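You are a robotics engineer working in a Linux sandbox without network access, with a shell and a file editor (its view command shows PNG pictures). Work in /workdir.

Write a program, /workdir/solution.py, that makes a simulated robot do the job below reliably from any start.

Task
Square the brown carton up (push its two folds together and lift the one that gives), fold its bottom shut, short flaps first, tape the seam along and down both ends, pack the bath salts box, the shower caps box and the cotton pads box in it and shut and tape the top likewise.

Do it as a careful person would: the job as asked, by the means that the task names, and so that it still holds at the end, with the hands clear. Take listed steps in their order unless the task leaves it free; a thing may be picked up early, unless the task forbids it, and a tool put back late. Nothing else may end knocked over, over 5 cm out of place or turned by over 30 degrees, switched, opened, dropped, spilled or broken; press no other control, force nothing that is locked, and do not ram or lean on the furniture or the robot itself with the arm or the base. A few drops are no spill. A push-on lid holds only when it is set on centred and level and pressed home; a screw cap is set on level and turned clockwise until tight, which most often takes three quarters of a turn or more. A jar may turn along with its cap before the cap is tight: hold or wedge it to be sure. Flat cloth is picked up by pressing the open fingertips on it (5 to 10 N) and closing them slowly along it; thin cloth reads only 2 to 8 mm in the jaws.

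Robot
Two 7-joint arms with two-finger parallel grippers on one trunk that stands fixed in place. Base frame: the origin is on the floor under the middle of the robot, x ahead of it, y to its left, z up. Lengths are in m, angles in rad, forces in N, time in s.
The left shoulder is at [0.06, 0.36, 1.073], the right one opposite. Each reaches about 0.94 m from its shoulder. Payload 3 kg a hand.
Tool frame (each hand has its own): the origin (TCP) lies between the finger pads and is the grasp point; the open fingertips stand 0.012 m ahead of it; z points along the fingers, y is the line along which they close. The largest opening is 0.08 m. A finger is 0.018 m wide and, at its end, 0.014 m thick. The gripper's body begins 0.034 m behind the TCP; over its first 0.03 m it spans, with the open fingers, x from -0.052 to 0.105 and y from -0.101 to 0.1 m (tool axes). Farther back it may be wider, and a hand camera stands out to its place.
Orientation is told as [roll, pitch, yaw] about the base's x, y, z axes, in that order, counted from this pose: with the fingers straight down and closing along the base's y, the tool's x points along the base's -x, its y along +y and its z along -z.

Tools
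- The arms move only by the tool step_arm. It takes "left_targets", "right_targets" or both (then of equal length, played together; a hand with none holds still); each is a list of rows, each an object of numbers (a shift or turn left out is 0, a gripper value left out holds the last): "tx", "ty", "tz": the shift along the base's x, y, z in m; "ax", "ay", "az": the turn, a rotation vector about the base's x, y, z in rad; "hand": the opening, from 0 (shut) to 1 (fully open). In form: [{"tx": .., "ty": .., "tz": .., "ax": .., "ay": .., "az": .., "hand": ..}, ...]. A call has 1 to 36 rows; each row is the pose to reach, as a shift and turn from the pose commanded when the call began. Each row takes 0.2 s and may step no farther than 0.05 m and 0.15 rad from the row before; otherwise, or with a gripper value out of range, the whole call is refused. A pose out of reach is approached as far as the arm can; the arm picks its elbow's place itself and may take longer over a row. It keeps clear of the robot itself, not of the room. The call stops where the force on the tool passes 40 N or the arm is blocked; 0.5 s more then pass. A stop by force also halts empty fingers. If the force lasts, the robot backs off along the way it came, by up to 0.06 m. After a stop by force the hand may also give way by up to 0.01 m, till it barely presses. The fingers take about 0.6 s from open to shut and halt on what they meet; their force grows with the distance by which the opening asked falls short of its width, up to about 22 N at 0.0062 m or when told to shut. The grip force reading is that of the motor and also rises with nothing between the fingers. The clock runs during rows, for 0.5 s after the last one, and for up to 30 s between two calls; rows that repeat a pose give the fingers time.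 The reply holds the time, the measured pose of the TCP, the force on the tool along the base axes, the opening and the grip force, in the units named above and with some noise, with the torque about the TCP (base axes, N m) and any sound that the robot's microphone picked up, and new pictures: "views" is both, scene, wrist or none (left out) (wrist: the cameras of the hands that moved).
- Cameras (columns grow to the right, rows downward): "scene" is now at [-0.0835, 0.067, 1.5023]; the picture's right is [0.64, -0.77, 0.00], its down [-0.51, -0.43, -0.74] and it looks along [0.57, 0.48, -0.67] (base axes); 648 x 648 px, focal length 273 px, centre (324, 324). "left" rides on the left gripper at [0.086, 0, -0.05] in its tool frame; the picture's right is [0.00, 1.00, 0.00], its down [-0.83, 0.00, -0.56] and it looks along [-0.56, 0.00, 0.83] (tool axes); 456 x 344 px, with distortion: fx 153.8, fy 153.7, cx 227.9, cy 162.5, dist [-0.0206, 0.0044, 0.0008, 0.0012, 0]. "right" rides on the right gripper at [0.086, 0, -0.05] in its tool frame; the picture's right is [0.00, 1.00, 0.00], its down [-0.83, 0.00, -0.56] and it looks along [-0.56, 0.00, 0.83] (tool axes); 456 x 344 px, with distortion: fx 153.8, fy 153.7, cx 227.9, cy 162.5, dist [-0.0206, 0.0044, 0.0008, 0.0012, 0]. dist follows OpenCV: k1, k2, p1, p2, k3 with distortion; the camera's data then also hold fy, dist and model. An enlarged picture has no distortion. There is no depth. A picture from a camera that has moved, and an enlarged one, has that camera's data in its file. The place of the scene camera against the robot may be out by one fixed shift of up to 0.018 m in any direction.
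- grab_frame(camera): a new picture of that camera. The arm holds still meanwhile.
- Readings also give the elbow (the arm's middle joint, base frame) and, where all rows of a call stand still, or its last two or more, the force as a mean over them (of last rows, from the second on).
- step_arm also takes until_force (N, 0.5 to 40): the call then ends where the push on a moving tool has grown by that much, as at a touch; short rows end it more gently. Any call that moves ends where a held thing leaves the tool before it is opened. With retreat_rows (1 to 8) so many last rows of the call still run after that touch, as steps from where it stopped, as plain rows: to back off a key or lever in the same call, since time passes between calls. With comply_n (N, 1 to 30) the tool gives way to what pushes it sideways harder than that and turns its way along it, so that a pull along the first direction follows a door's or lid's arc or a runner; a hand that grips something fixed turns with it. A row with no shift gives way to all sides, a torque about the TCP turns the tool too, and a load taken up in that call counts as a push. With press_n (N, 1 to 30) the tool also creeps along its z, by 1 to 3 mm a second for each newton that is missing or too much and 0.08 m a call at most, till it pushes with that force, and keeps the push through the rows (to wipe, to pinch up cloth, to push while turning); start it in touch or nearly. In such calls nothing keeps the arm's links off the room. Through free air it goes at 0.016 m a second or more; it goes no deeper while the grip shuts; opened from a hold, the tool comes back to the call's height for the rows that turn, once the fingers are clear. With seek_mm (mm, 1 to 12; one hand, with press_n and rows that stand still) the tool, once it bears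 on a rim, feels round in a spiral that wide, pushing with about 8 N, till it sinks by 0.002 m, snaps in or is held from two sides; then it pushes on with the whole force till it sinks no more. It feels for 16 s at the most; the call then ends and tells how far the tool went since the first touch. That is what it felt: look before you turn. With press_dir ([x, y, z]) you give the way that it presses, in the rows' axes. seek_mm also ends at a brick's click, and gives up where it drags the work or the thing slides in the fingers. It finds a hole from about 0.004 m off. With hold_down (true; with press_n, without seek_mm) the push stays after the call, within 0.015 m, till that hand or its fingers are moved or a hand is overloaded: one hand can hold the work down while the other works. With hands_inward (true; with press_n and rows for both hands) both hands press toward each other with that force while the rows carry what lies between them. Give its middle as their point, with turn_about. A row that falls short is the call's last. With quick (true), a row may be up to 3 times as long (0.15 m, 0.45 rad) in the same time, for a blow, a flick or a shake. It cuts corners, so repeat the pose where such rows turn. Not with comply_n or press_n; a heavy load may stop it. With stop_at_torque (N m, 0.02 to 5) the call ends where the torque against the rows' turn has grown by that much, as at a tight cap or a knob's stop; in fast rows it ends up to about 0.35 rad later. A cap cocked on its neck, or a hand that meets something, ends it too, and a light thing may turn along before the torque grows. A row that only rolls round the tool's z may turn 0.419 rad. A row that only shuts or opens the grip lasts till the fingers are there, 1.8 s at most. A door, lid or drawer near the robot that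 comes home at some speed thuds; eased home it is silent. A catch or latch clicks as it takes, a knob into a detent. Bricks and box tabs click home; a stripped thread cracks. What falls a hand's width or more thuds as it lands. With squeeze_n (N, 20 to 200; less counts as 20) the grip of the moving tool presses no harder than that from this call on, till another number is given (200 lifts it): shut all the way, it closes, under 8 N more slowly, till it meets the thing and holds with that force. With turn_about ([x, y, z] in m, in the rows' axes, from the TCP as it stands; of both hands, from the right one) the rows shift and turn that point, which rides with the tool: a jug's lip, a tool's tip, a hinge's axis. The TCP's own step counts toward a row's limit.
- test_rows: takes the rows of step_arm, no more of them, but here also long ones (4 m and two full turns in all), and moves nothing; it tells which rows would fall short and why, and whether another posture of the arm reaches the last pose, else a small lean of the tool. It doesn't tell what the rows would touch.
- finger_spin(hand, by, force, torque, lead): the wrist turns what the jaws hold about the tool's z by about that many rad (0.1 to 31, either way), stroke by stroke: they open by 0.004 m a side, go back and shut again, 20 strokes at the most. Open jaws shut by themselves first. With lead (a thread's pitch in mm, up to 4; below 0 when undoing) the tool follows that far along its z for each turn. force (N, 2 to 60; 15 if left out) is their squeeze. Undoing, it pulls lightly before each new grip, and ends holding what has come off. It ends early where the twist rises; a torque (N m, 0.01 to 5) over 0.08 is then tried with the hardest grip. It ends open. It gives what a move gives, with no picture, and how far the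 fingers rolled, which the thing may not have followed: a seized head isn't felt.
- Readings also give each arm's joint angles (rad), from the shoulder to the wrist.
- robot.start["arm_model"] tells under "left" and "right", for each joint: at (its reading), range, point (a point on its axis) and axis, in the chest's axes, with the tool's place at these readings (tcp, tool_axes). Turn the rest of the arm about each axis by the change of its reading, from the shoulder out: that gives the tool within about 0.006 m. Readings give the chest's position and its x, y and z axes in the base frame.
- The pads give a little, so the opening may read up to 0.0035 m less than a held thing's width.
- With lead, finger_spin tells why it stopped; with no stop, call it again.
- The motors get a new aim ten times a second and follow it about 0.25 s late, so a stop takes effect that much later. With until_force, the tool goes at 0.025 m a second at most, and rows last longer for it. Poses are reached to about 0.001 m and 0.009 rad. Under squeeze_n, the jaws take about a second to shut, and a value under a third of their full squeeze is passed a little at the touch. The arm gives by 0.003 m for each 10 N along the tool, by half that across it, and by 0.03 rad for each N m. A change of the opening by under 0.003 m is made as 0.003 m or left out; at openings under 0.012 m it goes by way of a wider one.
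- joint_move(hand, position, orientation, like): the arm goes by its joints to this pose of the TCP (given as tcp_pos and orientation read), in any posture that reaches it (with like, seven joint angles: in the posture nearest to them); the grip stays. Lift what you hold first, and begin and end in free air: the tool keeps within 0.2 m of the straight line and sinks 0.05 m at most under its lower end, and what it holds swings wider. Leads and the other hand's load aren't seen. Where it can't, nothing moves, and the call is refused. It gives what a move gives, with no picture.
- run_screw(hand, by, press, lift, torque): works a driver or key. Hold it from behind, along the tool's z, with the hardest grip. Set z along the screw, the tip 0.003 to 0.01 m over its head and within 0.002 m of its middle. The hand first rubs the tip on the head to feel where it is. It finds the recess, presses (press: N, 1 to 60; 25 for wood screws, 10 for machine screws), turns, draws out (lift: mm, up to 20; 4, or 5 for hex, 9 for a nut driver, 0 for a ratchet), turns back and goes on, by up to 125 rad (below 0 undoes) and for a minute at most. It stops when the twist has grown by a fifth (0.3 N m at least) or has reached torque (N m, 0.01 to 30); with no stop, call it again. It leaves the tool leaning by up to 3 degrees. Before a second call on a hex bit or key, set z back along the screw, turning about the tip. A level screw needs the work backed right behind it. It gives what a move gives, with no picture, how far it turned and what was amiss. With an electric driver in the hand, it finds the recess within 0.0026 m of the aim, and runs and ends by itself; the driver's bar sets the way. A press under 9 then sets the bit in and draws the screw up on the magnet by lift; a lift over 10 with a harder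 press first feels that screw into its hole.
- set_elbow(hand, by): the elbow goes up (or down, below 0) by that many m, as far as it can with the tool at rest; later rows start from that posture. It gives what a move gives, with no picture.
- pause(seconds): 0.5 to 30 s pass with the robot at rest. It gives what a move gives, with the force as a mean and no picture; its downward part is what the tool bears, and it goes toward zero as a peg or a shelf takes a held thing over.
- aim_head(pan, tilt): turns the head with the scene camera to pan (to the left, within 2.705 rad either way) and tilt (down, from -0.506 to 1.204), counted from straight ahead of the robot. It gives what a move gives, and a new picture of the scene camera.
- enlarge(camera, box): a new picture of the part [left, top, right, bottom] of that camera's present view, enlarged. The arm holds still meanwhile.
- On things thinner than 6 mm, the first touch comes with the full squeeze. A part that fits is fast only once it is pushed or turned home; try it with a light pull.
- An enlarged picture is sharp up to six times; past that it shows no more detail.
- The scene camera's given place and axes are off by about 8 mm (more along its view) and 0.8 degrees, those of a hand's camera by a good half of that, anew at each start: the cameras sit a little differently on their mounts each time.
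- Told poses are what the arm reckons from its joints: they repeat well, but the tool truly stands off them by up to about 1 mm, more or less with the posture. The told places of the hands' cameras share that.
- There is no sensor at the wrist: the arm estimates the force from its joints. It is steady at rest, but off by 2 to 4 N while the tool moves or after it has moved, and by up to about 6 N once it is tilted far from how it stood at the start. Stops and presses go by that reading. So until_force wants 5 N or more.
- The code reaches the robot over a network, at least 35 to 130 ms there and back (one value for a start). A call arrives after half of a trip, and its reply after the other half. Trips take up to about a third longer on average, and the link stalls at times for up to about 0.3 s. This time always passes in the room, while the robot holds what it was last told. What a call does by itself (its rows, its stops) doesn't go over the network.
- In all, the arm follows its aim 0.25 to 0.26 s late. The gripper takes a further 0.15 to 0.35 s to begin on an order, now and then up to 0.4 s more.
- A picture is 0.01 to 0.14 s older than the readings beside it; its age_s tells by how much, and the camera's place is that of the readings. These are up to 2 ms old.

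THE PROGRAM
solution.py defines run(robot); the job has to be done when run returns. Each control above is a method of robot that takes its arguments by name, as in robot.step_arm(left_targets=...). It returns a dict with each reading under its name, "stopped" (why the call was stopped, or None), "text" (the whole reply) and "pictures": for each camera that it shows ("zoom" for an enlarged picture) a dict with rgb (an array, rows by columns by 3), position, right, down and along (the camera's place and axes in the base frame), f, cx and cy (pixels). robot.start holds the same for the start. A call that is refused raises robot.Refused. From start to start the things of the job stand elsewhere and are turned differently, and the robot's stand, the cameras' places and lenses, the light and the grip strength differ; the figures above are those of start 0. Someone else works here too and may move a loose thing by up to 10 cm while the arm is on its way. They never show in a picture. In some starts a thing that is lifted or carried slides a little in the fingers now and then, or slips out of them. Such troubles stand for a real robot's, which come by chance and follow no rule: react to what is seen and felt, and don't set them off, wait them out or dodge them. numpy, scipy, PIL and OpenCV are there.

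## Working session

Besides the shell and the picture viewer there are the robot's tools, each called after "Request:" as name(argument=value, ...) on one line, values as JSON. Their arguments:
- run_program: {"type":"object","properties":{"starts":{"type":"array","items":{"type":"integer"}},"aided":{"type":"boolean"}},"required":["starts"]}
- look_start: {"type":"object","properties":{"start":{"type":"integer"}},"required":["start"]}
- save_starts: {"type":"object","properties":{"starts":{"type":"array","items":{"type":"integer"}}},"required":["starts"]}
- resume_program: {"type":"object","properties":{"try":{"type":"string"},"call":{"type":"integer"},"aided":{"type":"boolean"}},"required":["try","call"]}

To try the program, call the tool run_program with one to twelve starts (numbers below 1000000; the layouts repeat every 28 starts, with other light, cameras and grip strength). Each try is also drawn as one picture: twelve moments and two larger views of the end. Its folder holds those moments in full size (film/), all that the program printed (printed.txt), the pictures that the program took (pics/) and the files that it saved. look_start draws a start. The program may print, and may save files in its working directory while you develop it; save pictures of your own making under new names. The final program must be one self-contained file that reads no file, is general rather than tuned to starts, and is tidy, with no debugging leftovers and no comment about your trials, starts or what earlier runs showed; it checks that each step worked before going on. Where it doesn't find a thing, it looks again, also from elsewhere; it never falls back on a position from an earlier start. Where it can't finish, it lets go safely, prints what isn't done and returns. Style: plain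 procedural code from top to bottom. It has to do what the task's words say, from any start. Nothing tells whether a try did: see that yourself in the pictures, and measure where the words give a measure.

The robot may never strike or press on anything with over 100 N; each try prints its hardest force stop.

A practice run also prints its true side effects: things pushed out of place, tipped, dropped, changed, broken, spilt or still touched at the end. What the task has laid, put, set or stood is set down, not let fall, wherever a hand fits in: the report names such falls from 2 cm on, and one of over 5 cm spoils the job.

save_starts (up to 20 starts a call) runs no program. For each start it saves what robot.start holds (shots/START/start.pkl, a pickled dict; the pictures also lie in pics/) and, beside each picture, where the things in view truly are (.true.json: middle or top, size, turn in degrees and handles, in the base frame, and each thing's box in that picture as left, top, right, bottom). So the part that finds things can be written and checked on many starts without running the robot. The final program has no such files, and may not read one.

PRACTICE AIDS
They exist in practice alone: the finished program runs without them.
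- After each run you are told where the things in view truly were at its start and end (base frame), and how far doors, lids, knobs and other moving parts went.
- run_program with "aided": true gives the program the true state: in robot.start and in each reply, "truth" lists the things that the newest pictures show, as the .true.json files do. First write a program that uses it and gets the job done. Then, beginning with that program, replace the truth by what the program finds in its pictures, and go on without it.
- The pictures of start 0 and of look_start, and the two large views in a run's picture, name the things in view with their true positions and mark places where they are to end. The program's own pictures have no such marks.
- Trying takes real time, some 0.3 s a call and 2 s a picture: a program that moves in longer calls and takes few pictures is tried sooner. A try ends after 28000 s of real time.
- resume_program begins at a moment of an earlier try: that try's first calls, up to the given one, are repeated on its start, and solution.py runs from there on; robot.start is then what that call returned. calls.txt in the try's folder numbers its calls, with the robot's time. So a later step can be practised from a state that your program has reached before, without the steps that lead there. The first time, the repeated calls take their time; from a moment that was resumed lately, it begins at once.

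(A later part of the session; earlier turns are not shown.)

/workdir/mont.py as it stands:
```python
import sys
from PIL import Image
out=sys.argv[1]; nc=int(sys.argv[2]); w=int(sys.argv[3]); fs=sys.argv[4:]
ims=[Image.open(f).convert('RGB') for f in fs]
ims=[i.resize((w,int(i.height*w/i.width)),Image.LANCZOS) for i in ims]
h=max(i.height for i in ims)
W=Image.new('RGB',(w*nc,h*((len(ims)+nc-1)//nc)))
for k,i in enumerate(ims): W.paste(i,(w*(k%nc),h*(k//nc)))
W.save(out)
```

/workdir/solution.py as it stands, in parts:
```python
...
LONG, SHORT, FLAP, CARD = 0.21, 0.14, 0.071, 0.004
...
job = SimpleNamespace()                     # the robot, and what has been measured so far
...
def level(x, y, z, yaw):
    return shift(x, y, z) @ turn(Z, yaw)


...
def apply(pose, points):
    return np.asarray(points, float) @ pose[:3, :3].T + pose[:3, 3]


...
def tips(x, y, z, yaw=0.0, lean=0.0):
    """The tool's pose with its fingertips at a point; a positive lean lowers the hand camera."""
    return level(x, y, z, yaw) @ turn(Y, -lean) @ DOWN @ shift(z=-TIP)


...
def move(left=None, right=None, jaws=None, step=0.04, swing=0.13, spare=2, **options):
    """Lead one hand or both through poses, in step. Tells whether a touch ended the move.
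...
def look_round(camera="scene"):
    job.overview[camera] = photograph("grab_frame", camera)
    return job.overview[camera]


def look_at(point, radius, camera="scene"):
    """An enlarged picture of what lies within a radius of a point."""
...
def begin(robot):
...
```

Request:
resume_program(try="142_start206", call=353, aided=true)

```text
start 206: the program ran to its end; ended at 723 s after 4 calls; force stops 0; side effects: none; picture: runs/153_start206/film.png
truly, at the start (base frame, m): brown carton middle [0.609, -0.102, 0.748], turned -110.0 degrees; bath salts box middle [0.546, 0.114, 0.771], turned -6.0 degrees; brown carton inside top [0.569, -0.088, 0.82], turned -110.0 degrees; shower caps box middle [0.7, 0.113, 0.762], turned 104.0 degrees; cotton pads box middle [0.467, -0.004, 0.773], turned -143.0 degrees; brown carton back top flap middle [0.64, -0.262, 0.757], turned to 0.0 degrees (shut 90.0, open 0.0); brown carton back wall middle [0.561, -0.233, 0.757], turned to 178.0 degrees (shut 90.0, open 0.0); brown carton back bottom flap middle [0.482, -0.205, 0.757], turned to 0.0 degrees (shut 90.0, open 0.0); brown carton front top flap middle [0.687, -0.13, 0.748], turned to 0.0 degrees (shut 90.0, open 0.0); red tape gun middle [0.66, -0.457, 0.775], turned 25.0 degrees; brown carton left top flap middle [0.696, -0.096, 0.754], turned to 0.0 degrees (shut 90.0, open 0.0); brown carton left wall middle [0.62, -0.069, 0.754], turned to 2.0 degrees (shut 90.0, open 0.0); brown carton front bottom flap middle [0.53, -0.073, 0.748], turned to 0.0 degrees (shut 90.0, open 0.0); brown carton left bottom flap middle [0.545, -0.042, 0.754], turned to 0.0 degrees (shut 90.0, open 0.0); leaflet middle [0.995, -0.166, 0.879], turned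 -87.0 degrees
truly, at the end (base frame, m): brown carton middle [0.633, -0.069, 0.796], turned 180.0 degrees; brown carton left top flap middle [0.702, 0.001, 0.841], turned to 90.0 degrees (shut 90.0, open 0.0); brown carton back top flap middle [0.628, 0.039, 0.844], turned to 90.3 degrees (shut 90.0, open 0.0); brown carton left wall middle [0.737, 0.002, 0.796], turned to 87.3 degrees (shut 90.0, open 0.0); brown carton back wall middle [0.628, 0.075, 0.796], turned to 92.7 degrees (shut 90.0, open 0.0); brown carton front top flap middle [0.634, -0.033, 0.844], turned to 90.3 degrees (shut 90.0, open 0.0); brown carton left bottom flap middle [0.702, 0.001, 0.752], turned to 89.7 degrees (shut 90.0, open 0.0); brown carton back bottom flap middle [0.628, 0.039, 0.748], turned to 90.0 degrees (shut 90.0, open 0.0); brown carton right top flap middle [0.559, 0.005, 0.841], turned to 90.0 degrees (shut 90.0, open 0.0); brown carton right wall middle [0.524, 0.003, 0.796], turned to 87.3 degrees (shut 90.0, open 0.0); leaflet middle [0.995, -0.166, 0.879], turned -87.0 degrees; red tape gun middle [0.663, -0.456, 0.775], turned 27.0 degrees
truly, parts that move: brown carton back top flap turns from 90 (shut) to 0 (open) degrees: 0 at the start, -88 to 90.3 on the way, 90.3 at the end; brown carton back wall turns from 90 (shut) to 0 (open) degrees: 178 at the start, 47.3 to 178 on the way, 92.7 at the end; brown carton back bottom flap turns from 90 (shut) to 0 (open) degrees: 0 at the start, 0 to 90.4 on the way, 90 at the end; brown carton front top flap turns from 90 (shut) to 0 (open) degrees: 0 at the start, -88.8 to 90.3 on the way, 90.3 at the end; brown carton left top flap turns from 90 (shut) to 0 (open) degrees: 0 at the start, 0 to 93.3 on the way,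 90 at the end; brown carton left wall turns from 90 (shut) to 0 (open) degrees: 2 at the start, 2 to 132.7 on the way, 87.3 at the end; brown carton front bottom flap turns from 90 (shut) to 0 (open) degrees: 0 at the start, 0 to 90.5 on the way, 90 at the end; brown carton left bottom flap turns from 90 (shut) to 0 (open) degrees: 0 at the start, 0 to 156.6 on the way, 89.7 at the end
```

Request:
resume_program(try="142_start207", call=427, aided=true)

```text
start 207: the program ran to its end; ended at 930 s after 4 calls; force stops 0; side effects: none; picture: runs/154_start207/film.png
truly, at the start (base frame, m): bath salts box middle [0.608, -0.138, 0.768], turned 16.0 degrees; brown carton inside top [0.656, -0.31, 0.817], turned -135.0 degrees; shower caps box middle [0.623, -0.012, 0.759], turned 57.0 degrees; cotton pads box middle [0.763, -0.087, 0.77], turned -67.0 degrees; brown carton right wall middle [0.562, -0.464, 0.747], turned to 2.0 degrees (shut 90.0, open 0.0); brown carton right bottom flap middle [0.506, -0.407, 0.747], turned to -0.0 degrees (shut 90.0, open 0.0); brown carton back wall middle [0.587, -0.439, 0.754], turned to 178.0 degrees (shut 90.0, open 0.0); brown carton back bottom flap middle [0.528, -0.38, 0.754], turned to 0.0 degrees (shut 90.0, open 0.0); brown carton back top flap middle [0.647, -0.498, 0.754], turned to 0.0 degrees (shut 90.0, open 0.0); red tape gun middle [0.588, -0.716, 0.772], turned 13.0 degrees; brown carton front bottom flap middle [0.626, -0.28, 0.745], turned to 0.0 degrees (shut 90.0, open 0.0); brown carton left wall middle [0.71, -0.315, 0.751], turned to 2.0 degrees (shut 90.0, open 0.0); brown carton left bottom flap middle [0.654, -0.258, 0.751], turned to 0.0 degrees (shut 90.0,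 open 0.0); brown carton left top flap middle [0.767, -0.371, 0.751], turned to 0.0 degrees (shut 90.0, open 0.0)
truly, at the end (base frame, m): brown carton middle [0.617, -0.015, 0.793], turned 4.0 degrees; brown carton right top flap middle [0.697, -0.082, 0.837], turned to 90.0 degrees (shut 90.0, open 0.0); brown carton front top flap middle [0.62, -0.05, 0.841], turned to 90.3 degrees (shut 90.0, open 0.0); brown carton right wall middle [0.732, -0.078, 0.793], turned to 87.6 degrees (shut 90.0, open 0.0); brown carton back top flap middle [0.631, -0.122, 0.841], turned to 90.3 degrees (shut 90.0, open 0.0); brown carton right bottom flap middle [0.697, -0.082, 0.749], turned to 89.7 degrees (shut 90.0, open 0.0); brown carton left top flap middle [0.554, -0.09, 0.837], turned to 90.0 degrees (shut 90.0, open 0.0); brown carton back wall middle [0.634, -0.158, 0.793], turned to 92.4 degrees (shut 90.0, open 0.0); brown carton left wall middle [0.519, -0.094, 0.793], turned to 87.6 degrees (shut 90.0, open 0.0); red tape gun middle [0.588, -0.716, 0.772], turned 13.0 degrees
truly, parts that move: brown carton right wall turns from 90 (shut) to 0 (open) degrees: 2 at the start, 2 to 133.3 on the way, 87.6 at the end; brown carton right bottom flap turns from 90 (shut) to 0 (open) degrees: -0 at the start, -0 to 155.2 on the way, 89.7 at the end; brown carton back wall turns from 90 (shut) to 0 (open) degrees: 178 at the start, 46.8 to 178 on the way, 92.4 at the end; brown carton back bottom flap turns from 90 (shut) to 0 (open) degrees: 0 at the start, 0 to 90.4 on the way, 90 at the end; brown carton back top flap turns from 90 (shut) to 0 (open) degrees: 0 at the start, -88.8 to 90.3 on the way, 90.3 at the end; brown carton front bottom flap turns from 90 (shut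) to 0 (open) degrees: 0 at the start, -0.1 to 90.6 on the way, 90 at the end; brown carton left wall turns from 90 (shut) to 0 (open) degrees: 2 at the start, 2 to 133.2 on the way, 87.6 at the end; brown carton left bottom flap turns from 90 (shut) to 0 (open) degrees: 0 at the start, 0 to 158.3 on the way, 89.7 at the end
```

```bash
cd /workdir && cp solution_141.py solution.py && cmp solution.py runs/142_start195/solution.py && echo "restored: same as run 142" && F=$(ls runs/1{4[3-9],5?}_start*/far_wall.png 2>/dev/null) && echo $F && python3 mont.py pics/r142_far.png 4 400 $F
```

```text
restored: same as run 142
runs/143_start195/far_wall.png runs/144_start197/far_wall.png runs/145_start198/far_wall.png runs/146_start199/far_wall.png runs/147_start200/far_wall.png runs/148_start201/far_wall.png runs/149_start202/far_wall.png runs/152_start205/far_wall.png runs/153_start206/far_wall.png runs/154_start207/far_wall.png
```

View /workdir/pics/r142_far.png

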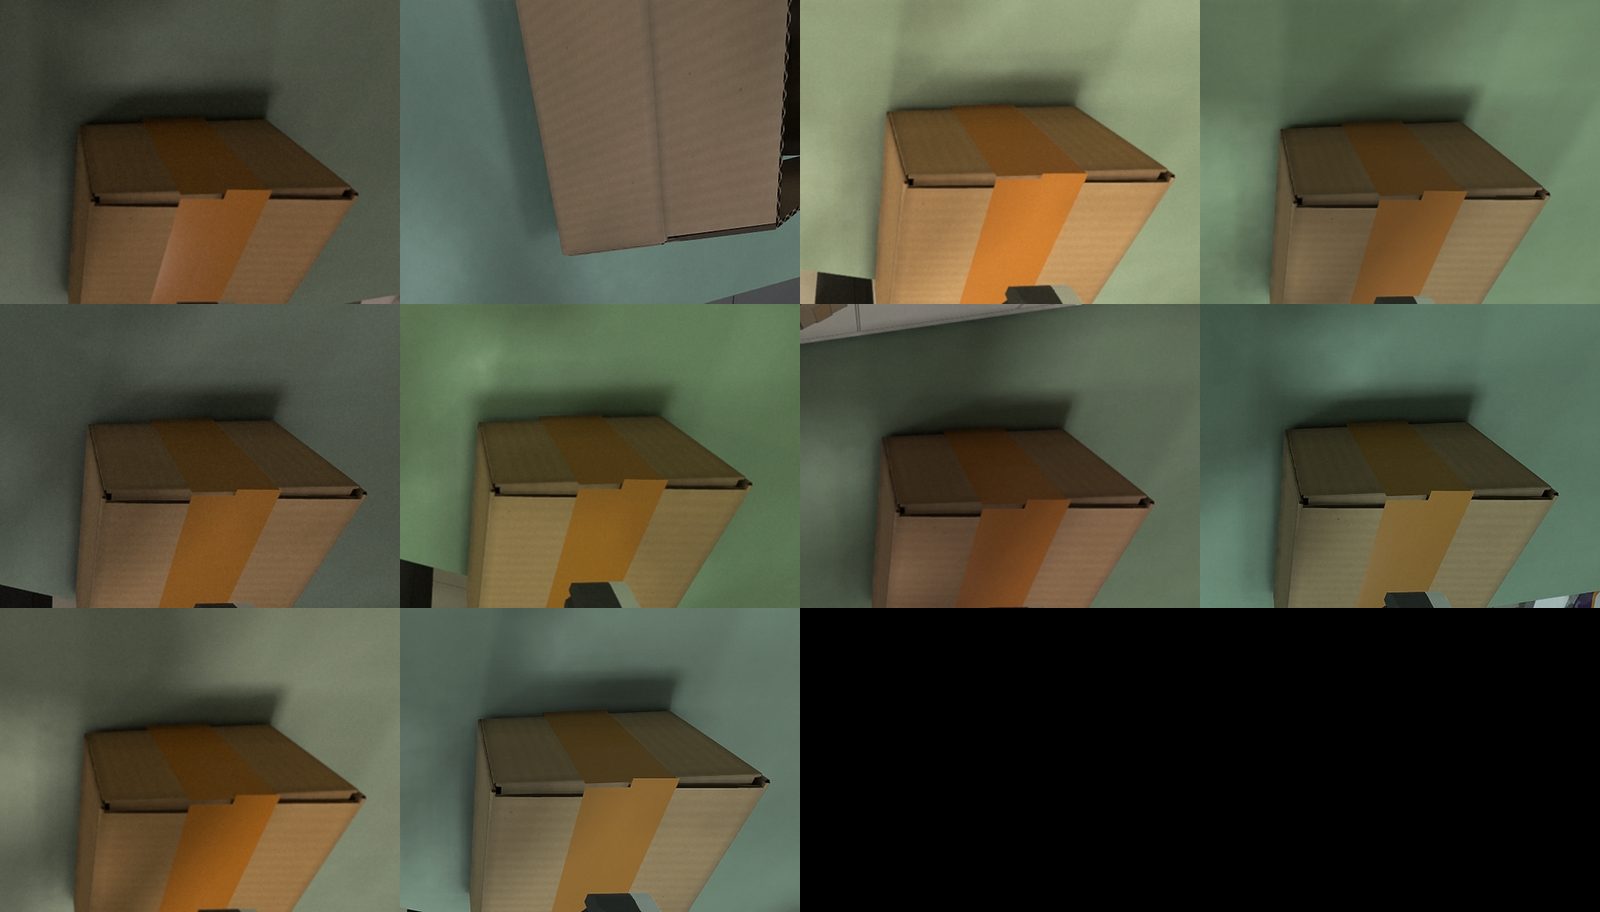

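View /workdir/runs/144_start197/film.png

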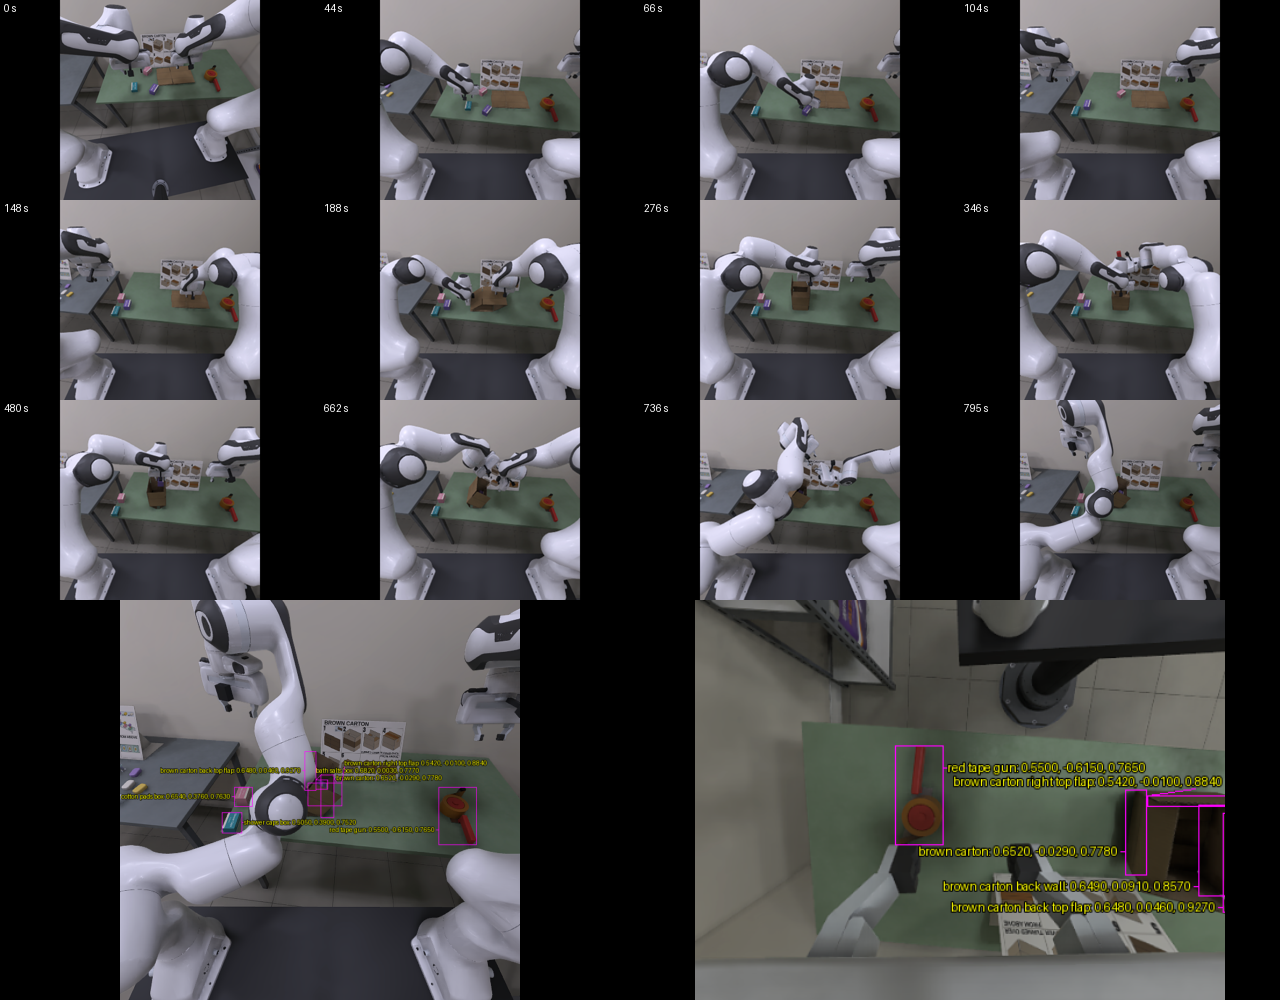

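View /workdir/runs/142_start197/film.png

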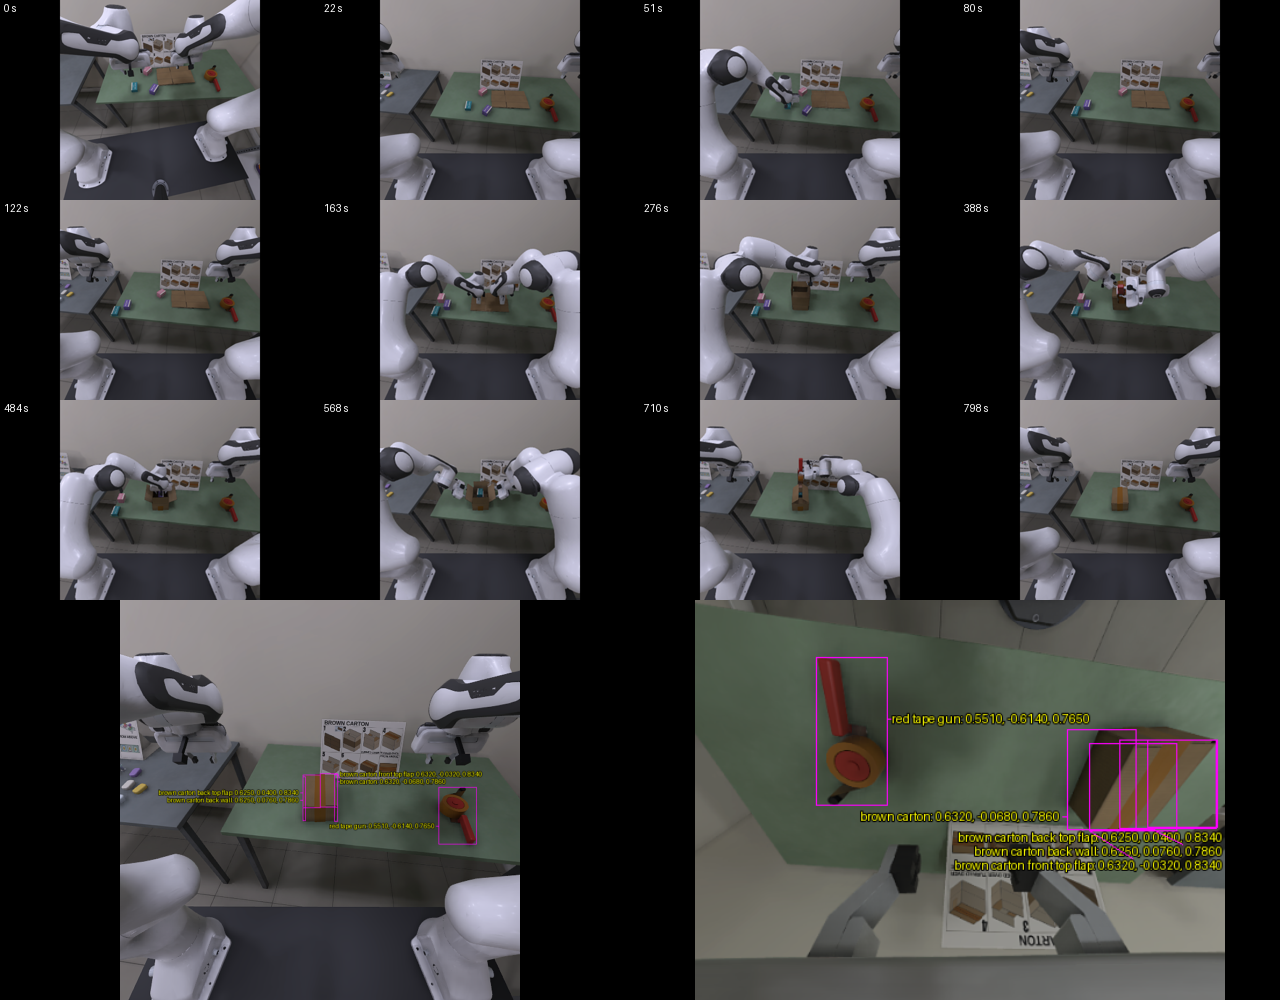

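```bash
cd /workdir && cat > tail_far3.py <<'E'


def run(robot):
    begin(robot)
    r = robot.grab_frame(camera='scene')
    T = {t['name']: t for t in r['truth']}
    m = (np.array(T['brown carton back top flap']['centre']) + T['brown carton front top flap']['centre']) / 2
    job.table = m[2] - 0.098
    W = level(m[0], m[1], job.table, 0)
    with suppress(Trouble):
        move([W @ tips(0, 0.2, 0.22, -90), W @ tips(0.13, 0.1, 0.19, -180)], step=0.03, jaws=1)
    look_round("left")
    picture = look_at(apply(W, (LONG / 2, 0, 0.055)), 0.1, "left")
    cv2.imwrite("far_wall.png", picture["rgb"][..., ::-1])
E
cat solution_141.py tail_far3.py > solution.py && python3 -m py_compile solution.py && echo ok
```

```text
ok
```

Request:
resume_program(try="142_start204", call=366, aided=true)

```text
start 204: the program ran to its end; ended at 775 s after 4 calls; force stops 0; side effects: none; picture: runs/155_start204/film.png
truly, at the start (base frame, m): bath salts box middle [0.598, 0.003, 0.76], turned -121.0 degrees; brown carton inside top [0.62, -0.155, 0.809], turned -124.0 degrees; shower caps box middle [0.844, 0.06, 0.751], turned -168.0 degrees; cotton pads box middle [0.717, 0.088, 0.762], turned 147.0 degrees; brown carton back top flap middle [0.645, -0.342, 0.746], turned to 0.0 degrees (shut 90.0, open 0.0); brown carton back wall middle [0.576, -0.295, 0.746], turned to 178.0 degrees (shut 90.0, open 0.0); brown carton back bottom flap middle [0.507, -0.248, 0.746], turned to 0.0 degrees (shut 90.0, open 0.0); brown carton front top flap middle [0.724, -0.226, 0.737], turned to 0.0 degrees (shut 90.0, open 0.0); brown carton left top flap middle [0.741, -0.195, 0.744], turned to 0.0 degrees (shut 90.0, open 0.0); brown carton left wall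 middle [0.674, -0.15, 0.744], turned to 2.0 degrees (shut 90.0, open 0.0); brown carton front bottom flap middle [0.585, -0.132, 0.737], turned to 0.0 degrees (shut 90.0, open 0.0); leaflet middle [0.902, -0.255, 0.868], turned -96.0 degrees; brown carton left bottom flap middle [0.608, -0.105, 0.744], turned to 0.0 degrees (shut 90.0, open 0.0); red tape gun middle [0.661, -0.599, 0.764], turned 5.0 degrees
truly, at the end (base frame, m): brown carton middle [0.634, -0.069, 0.785], turned -180.0 degrees; brown carton left top flap middle [0.702, 0.002, 0.83], turned to 90.0 degrees (shut 90.0, open 0.0); brown carton back top flap middle [0.627, 0.039, 0.833], turned to 90.3 degrees (shut 90.0, open 0.0); brown carton left wall middle [0.738, 0.003, 0.785], turned to 87.3 degrees (shut 90.0, open 0.0); brown carton back wall middle [0.627, 0.074, 0.785], turned to 92.7 degrees (shut 90.0, open 0.0); brown carton front top flap middle [0.634, -0.033, 0.833], turned to 90.3 degrees (shut 90.0, open 0.0); brown carton left bottom flap middle [0.702, 0.002, 0.741], turned to 89.7 degrees (shut 90.0, open 0.0); brown carton right top flap middle [0.559, 0.004, 0.83], turned to 90.0 degrees (shut 90.0, open 0.0); brown carton right wall middle [0.524, 0.002, 0.785], turned to 87.3 degrees (shut 90.0, open 0.0); leaflet middle [0.902, -0.255, 0.868], turned -96.0 degrees; red tape gun middle [0.659, -0.596, 0.764], turned 5.0 degrees
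truly, parts that move: brown carton back top flap turns from 90 (shut) to 0 (open) degrees: 0 at the start, 0 to 90.3 on the way, 90.3 at the end; brown carton back wall turns from 90 (shut) to 0 (open) degrees: 178 at the start, 92.7 to 178 on the way, 92.7 at the end; brown carton back bottom flap turns from 90 (shut) to 0 (open) degrees: 0 at the start, 0 to 0 on the way, 0 at the end; brown carton front top flap turns from 90 (shut) to 0 (open) degrees: 0 at the start, 0 to 90.3 on the way, 90.3 at the end; brown carton left top flap turns from 90 (shut) to 0 (open) degrees: 0 at the start, 0 to 90 on the way, 90 at the end; brown carton left wall turns from 90 (shut) to 0 (open) degrees: 2 at the start, 2 to 87.3 on the way, 87.3 at the end; brown carton front bottom flap turns from 90 (shut) to 0 (open) degrees: 0 at the start, 0 to 0 on the way, 0 at the end; brown carton left bottom flap turns from 90 (shut) to 0 (open) degrees: 0 at the start, 0 to 89.7 on the way, 89.7 at the end
```

Request:
resume_program(try="142_start203", call=347, aided=true)

```text
start 203: the program ran to its end; ended at 726 s after 4 calls; force stops 0; side effects: none; picture: runs/156_start203/film.png
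truly, at the start (base frame, m): bath salts box middle [0.763, 0.105, 0.772], turned -169.0 degrees; brown carton inside top [0.618, -0.178, 0.821], turned -128.0 degrees; shower caps box middle [0.54, 0.036, 0.763], turned -78.0 degrees; cotton pads box middle [0.686, -0.024, 0.774], turned -30.0 degrees; brown carton right bottom flap middle [0.48, -0.291, 0.751], turned to -0.0 degrees (shut 90.0, open 0.0); brown carton back bottom flap middle [0.499, -0.261, 0.758], turned to 0.0 degrees (shut 90.0, open 0.0); brown carton back wall middle [0.564, -0.314, 0.758], turned to 178.0 degrees (shut 90.0, open 0.0); brown carton left bottom flap middle [0.611, -0.127, 0.755], turned to 0.0 degrees (shut 90.0, open 0.0); brown carton front bottom flap middle [0.586, -0.152, 0.749], turned to 0.0 degrees (shut 90.0, open 0.0); brown carton back top flap middle [0.63, -0.366, 0.758], turned to 0.0 degrees (shut 90.0, open 0.0); brown carton left wall middle [0.673, -0.177, 0.755], turned to 2.0 degrees (shut 90.0, open 0.0); brown carton front top flap middle [0.717, -0.256, 0.749], turned to 0.0 degrees (shut 90.0, open 0.0)
truly, at the end (base frame, m): brown carton middle [0.633, -0.07, 0.797], turned 179.0 degrees; brown carton left top flap middle [0.702, -0.002, 0.841], turned to 90.0 degrees (shut 90.0, open 0.0); brown carton back top flap middle [0.629, 0.038, 0.845], turned to 90.3 degrees (shut 90.0, open 0.0); brown carton left wall middle [0.738, -0.001, 0.797], turned to 87.3 degrees (shut 90.0, open 0.0); brown carton back wall middle [0.629, 0.073, 0.797], turned to 92.7 degrees (shut 90.0, open 0.0); brown carton front top flap middle [0.633, -0.035, 0.845], turned to 90.3 degrees (shut 90.0, open 0.0); brown carton left bottom flap middle [0.702, -0.002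, 0.753], turned to 89.7 degrees (shut 90.0, open 0.0); brown carton right top flap middle [0.56, 0.004, 0.841], turned to 90.0 degrees (shut 90.0, open 0.0); brown carton right wall middle [0.524, 0.004, 0.797], turned to 87.3 degrees (shut 90.0, open 0.0); leaflet middle [0.951, -0.151, 0.88], turned -96.0 degrees
truly, parts that move: brown carton right bottom flap turns from 90 (shut) to 0 (open) degrees: -0 at the start, -0 to -0 on the way, -0 at the end; brown carton back bottom flap turns from 90 (shut) to 0 (open) degrees: 0 at the start, 0 to 0 on the way, 0 at the end; brown carton back wall turns from 90 (shut) to 0 (open) degrees: 178 at the start, 92.7 to 178 on the way, 92.7 at the end; brown carton left bottom flap turns from 90 (shut) to 0 (open) degrees: 0 at the start, 0 to 89.7 on the way, 89.7 at the end; brown carton front bottom flap turns from 90 (shut) to 0 (open) degrees: 0 at the start, 0 to 0 on the way, 0 at the end; brown carton back top flap turns from 90 (shut) to 0 (open) degrees: 0 at the start, 0 to 90.3 on the way, 90.3 at the end; brown carton left wall turns from 90 (shut) to 0 (open) degrees: 2 at the start, 2 to 87.3 on the way, 87.3 at the end; brown carton front top flap turns from 90 (shut) to 0 (open) degrees: 0 at the start, 0 to 90.3 on the way, 90.3 at the end
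```

```bash
cd /workdir && cp solution_141.py solution.py && cmp solution.py runs/142_start195/solution.py && echo "restored: same as run 142" && python3 -m py_compile solution.py && grep -nE "truth|imwrite|open\(|pickle" solution.py; python3 mont.py pics/r142_far2.png 2 400 runs/15[5-9]_start20[34]/far_wall.png
```

```text
restored: same as run 142
```

View /workdir/pics/r142_far2.png

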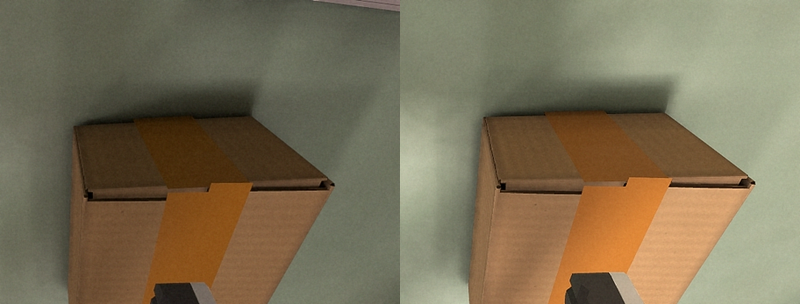

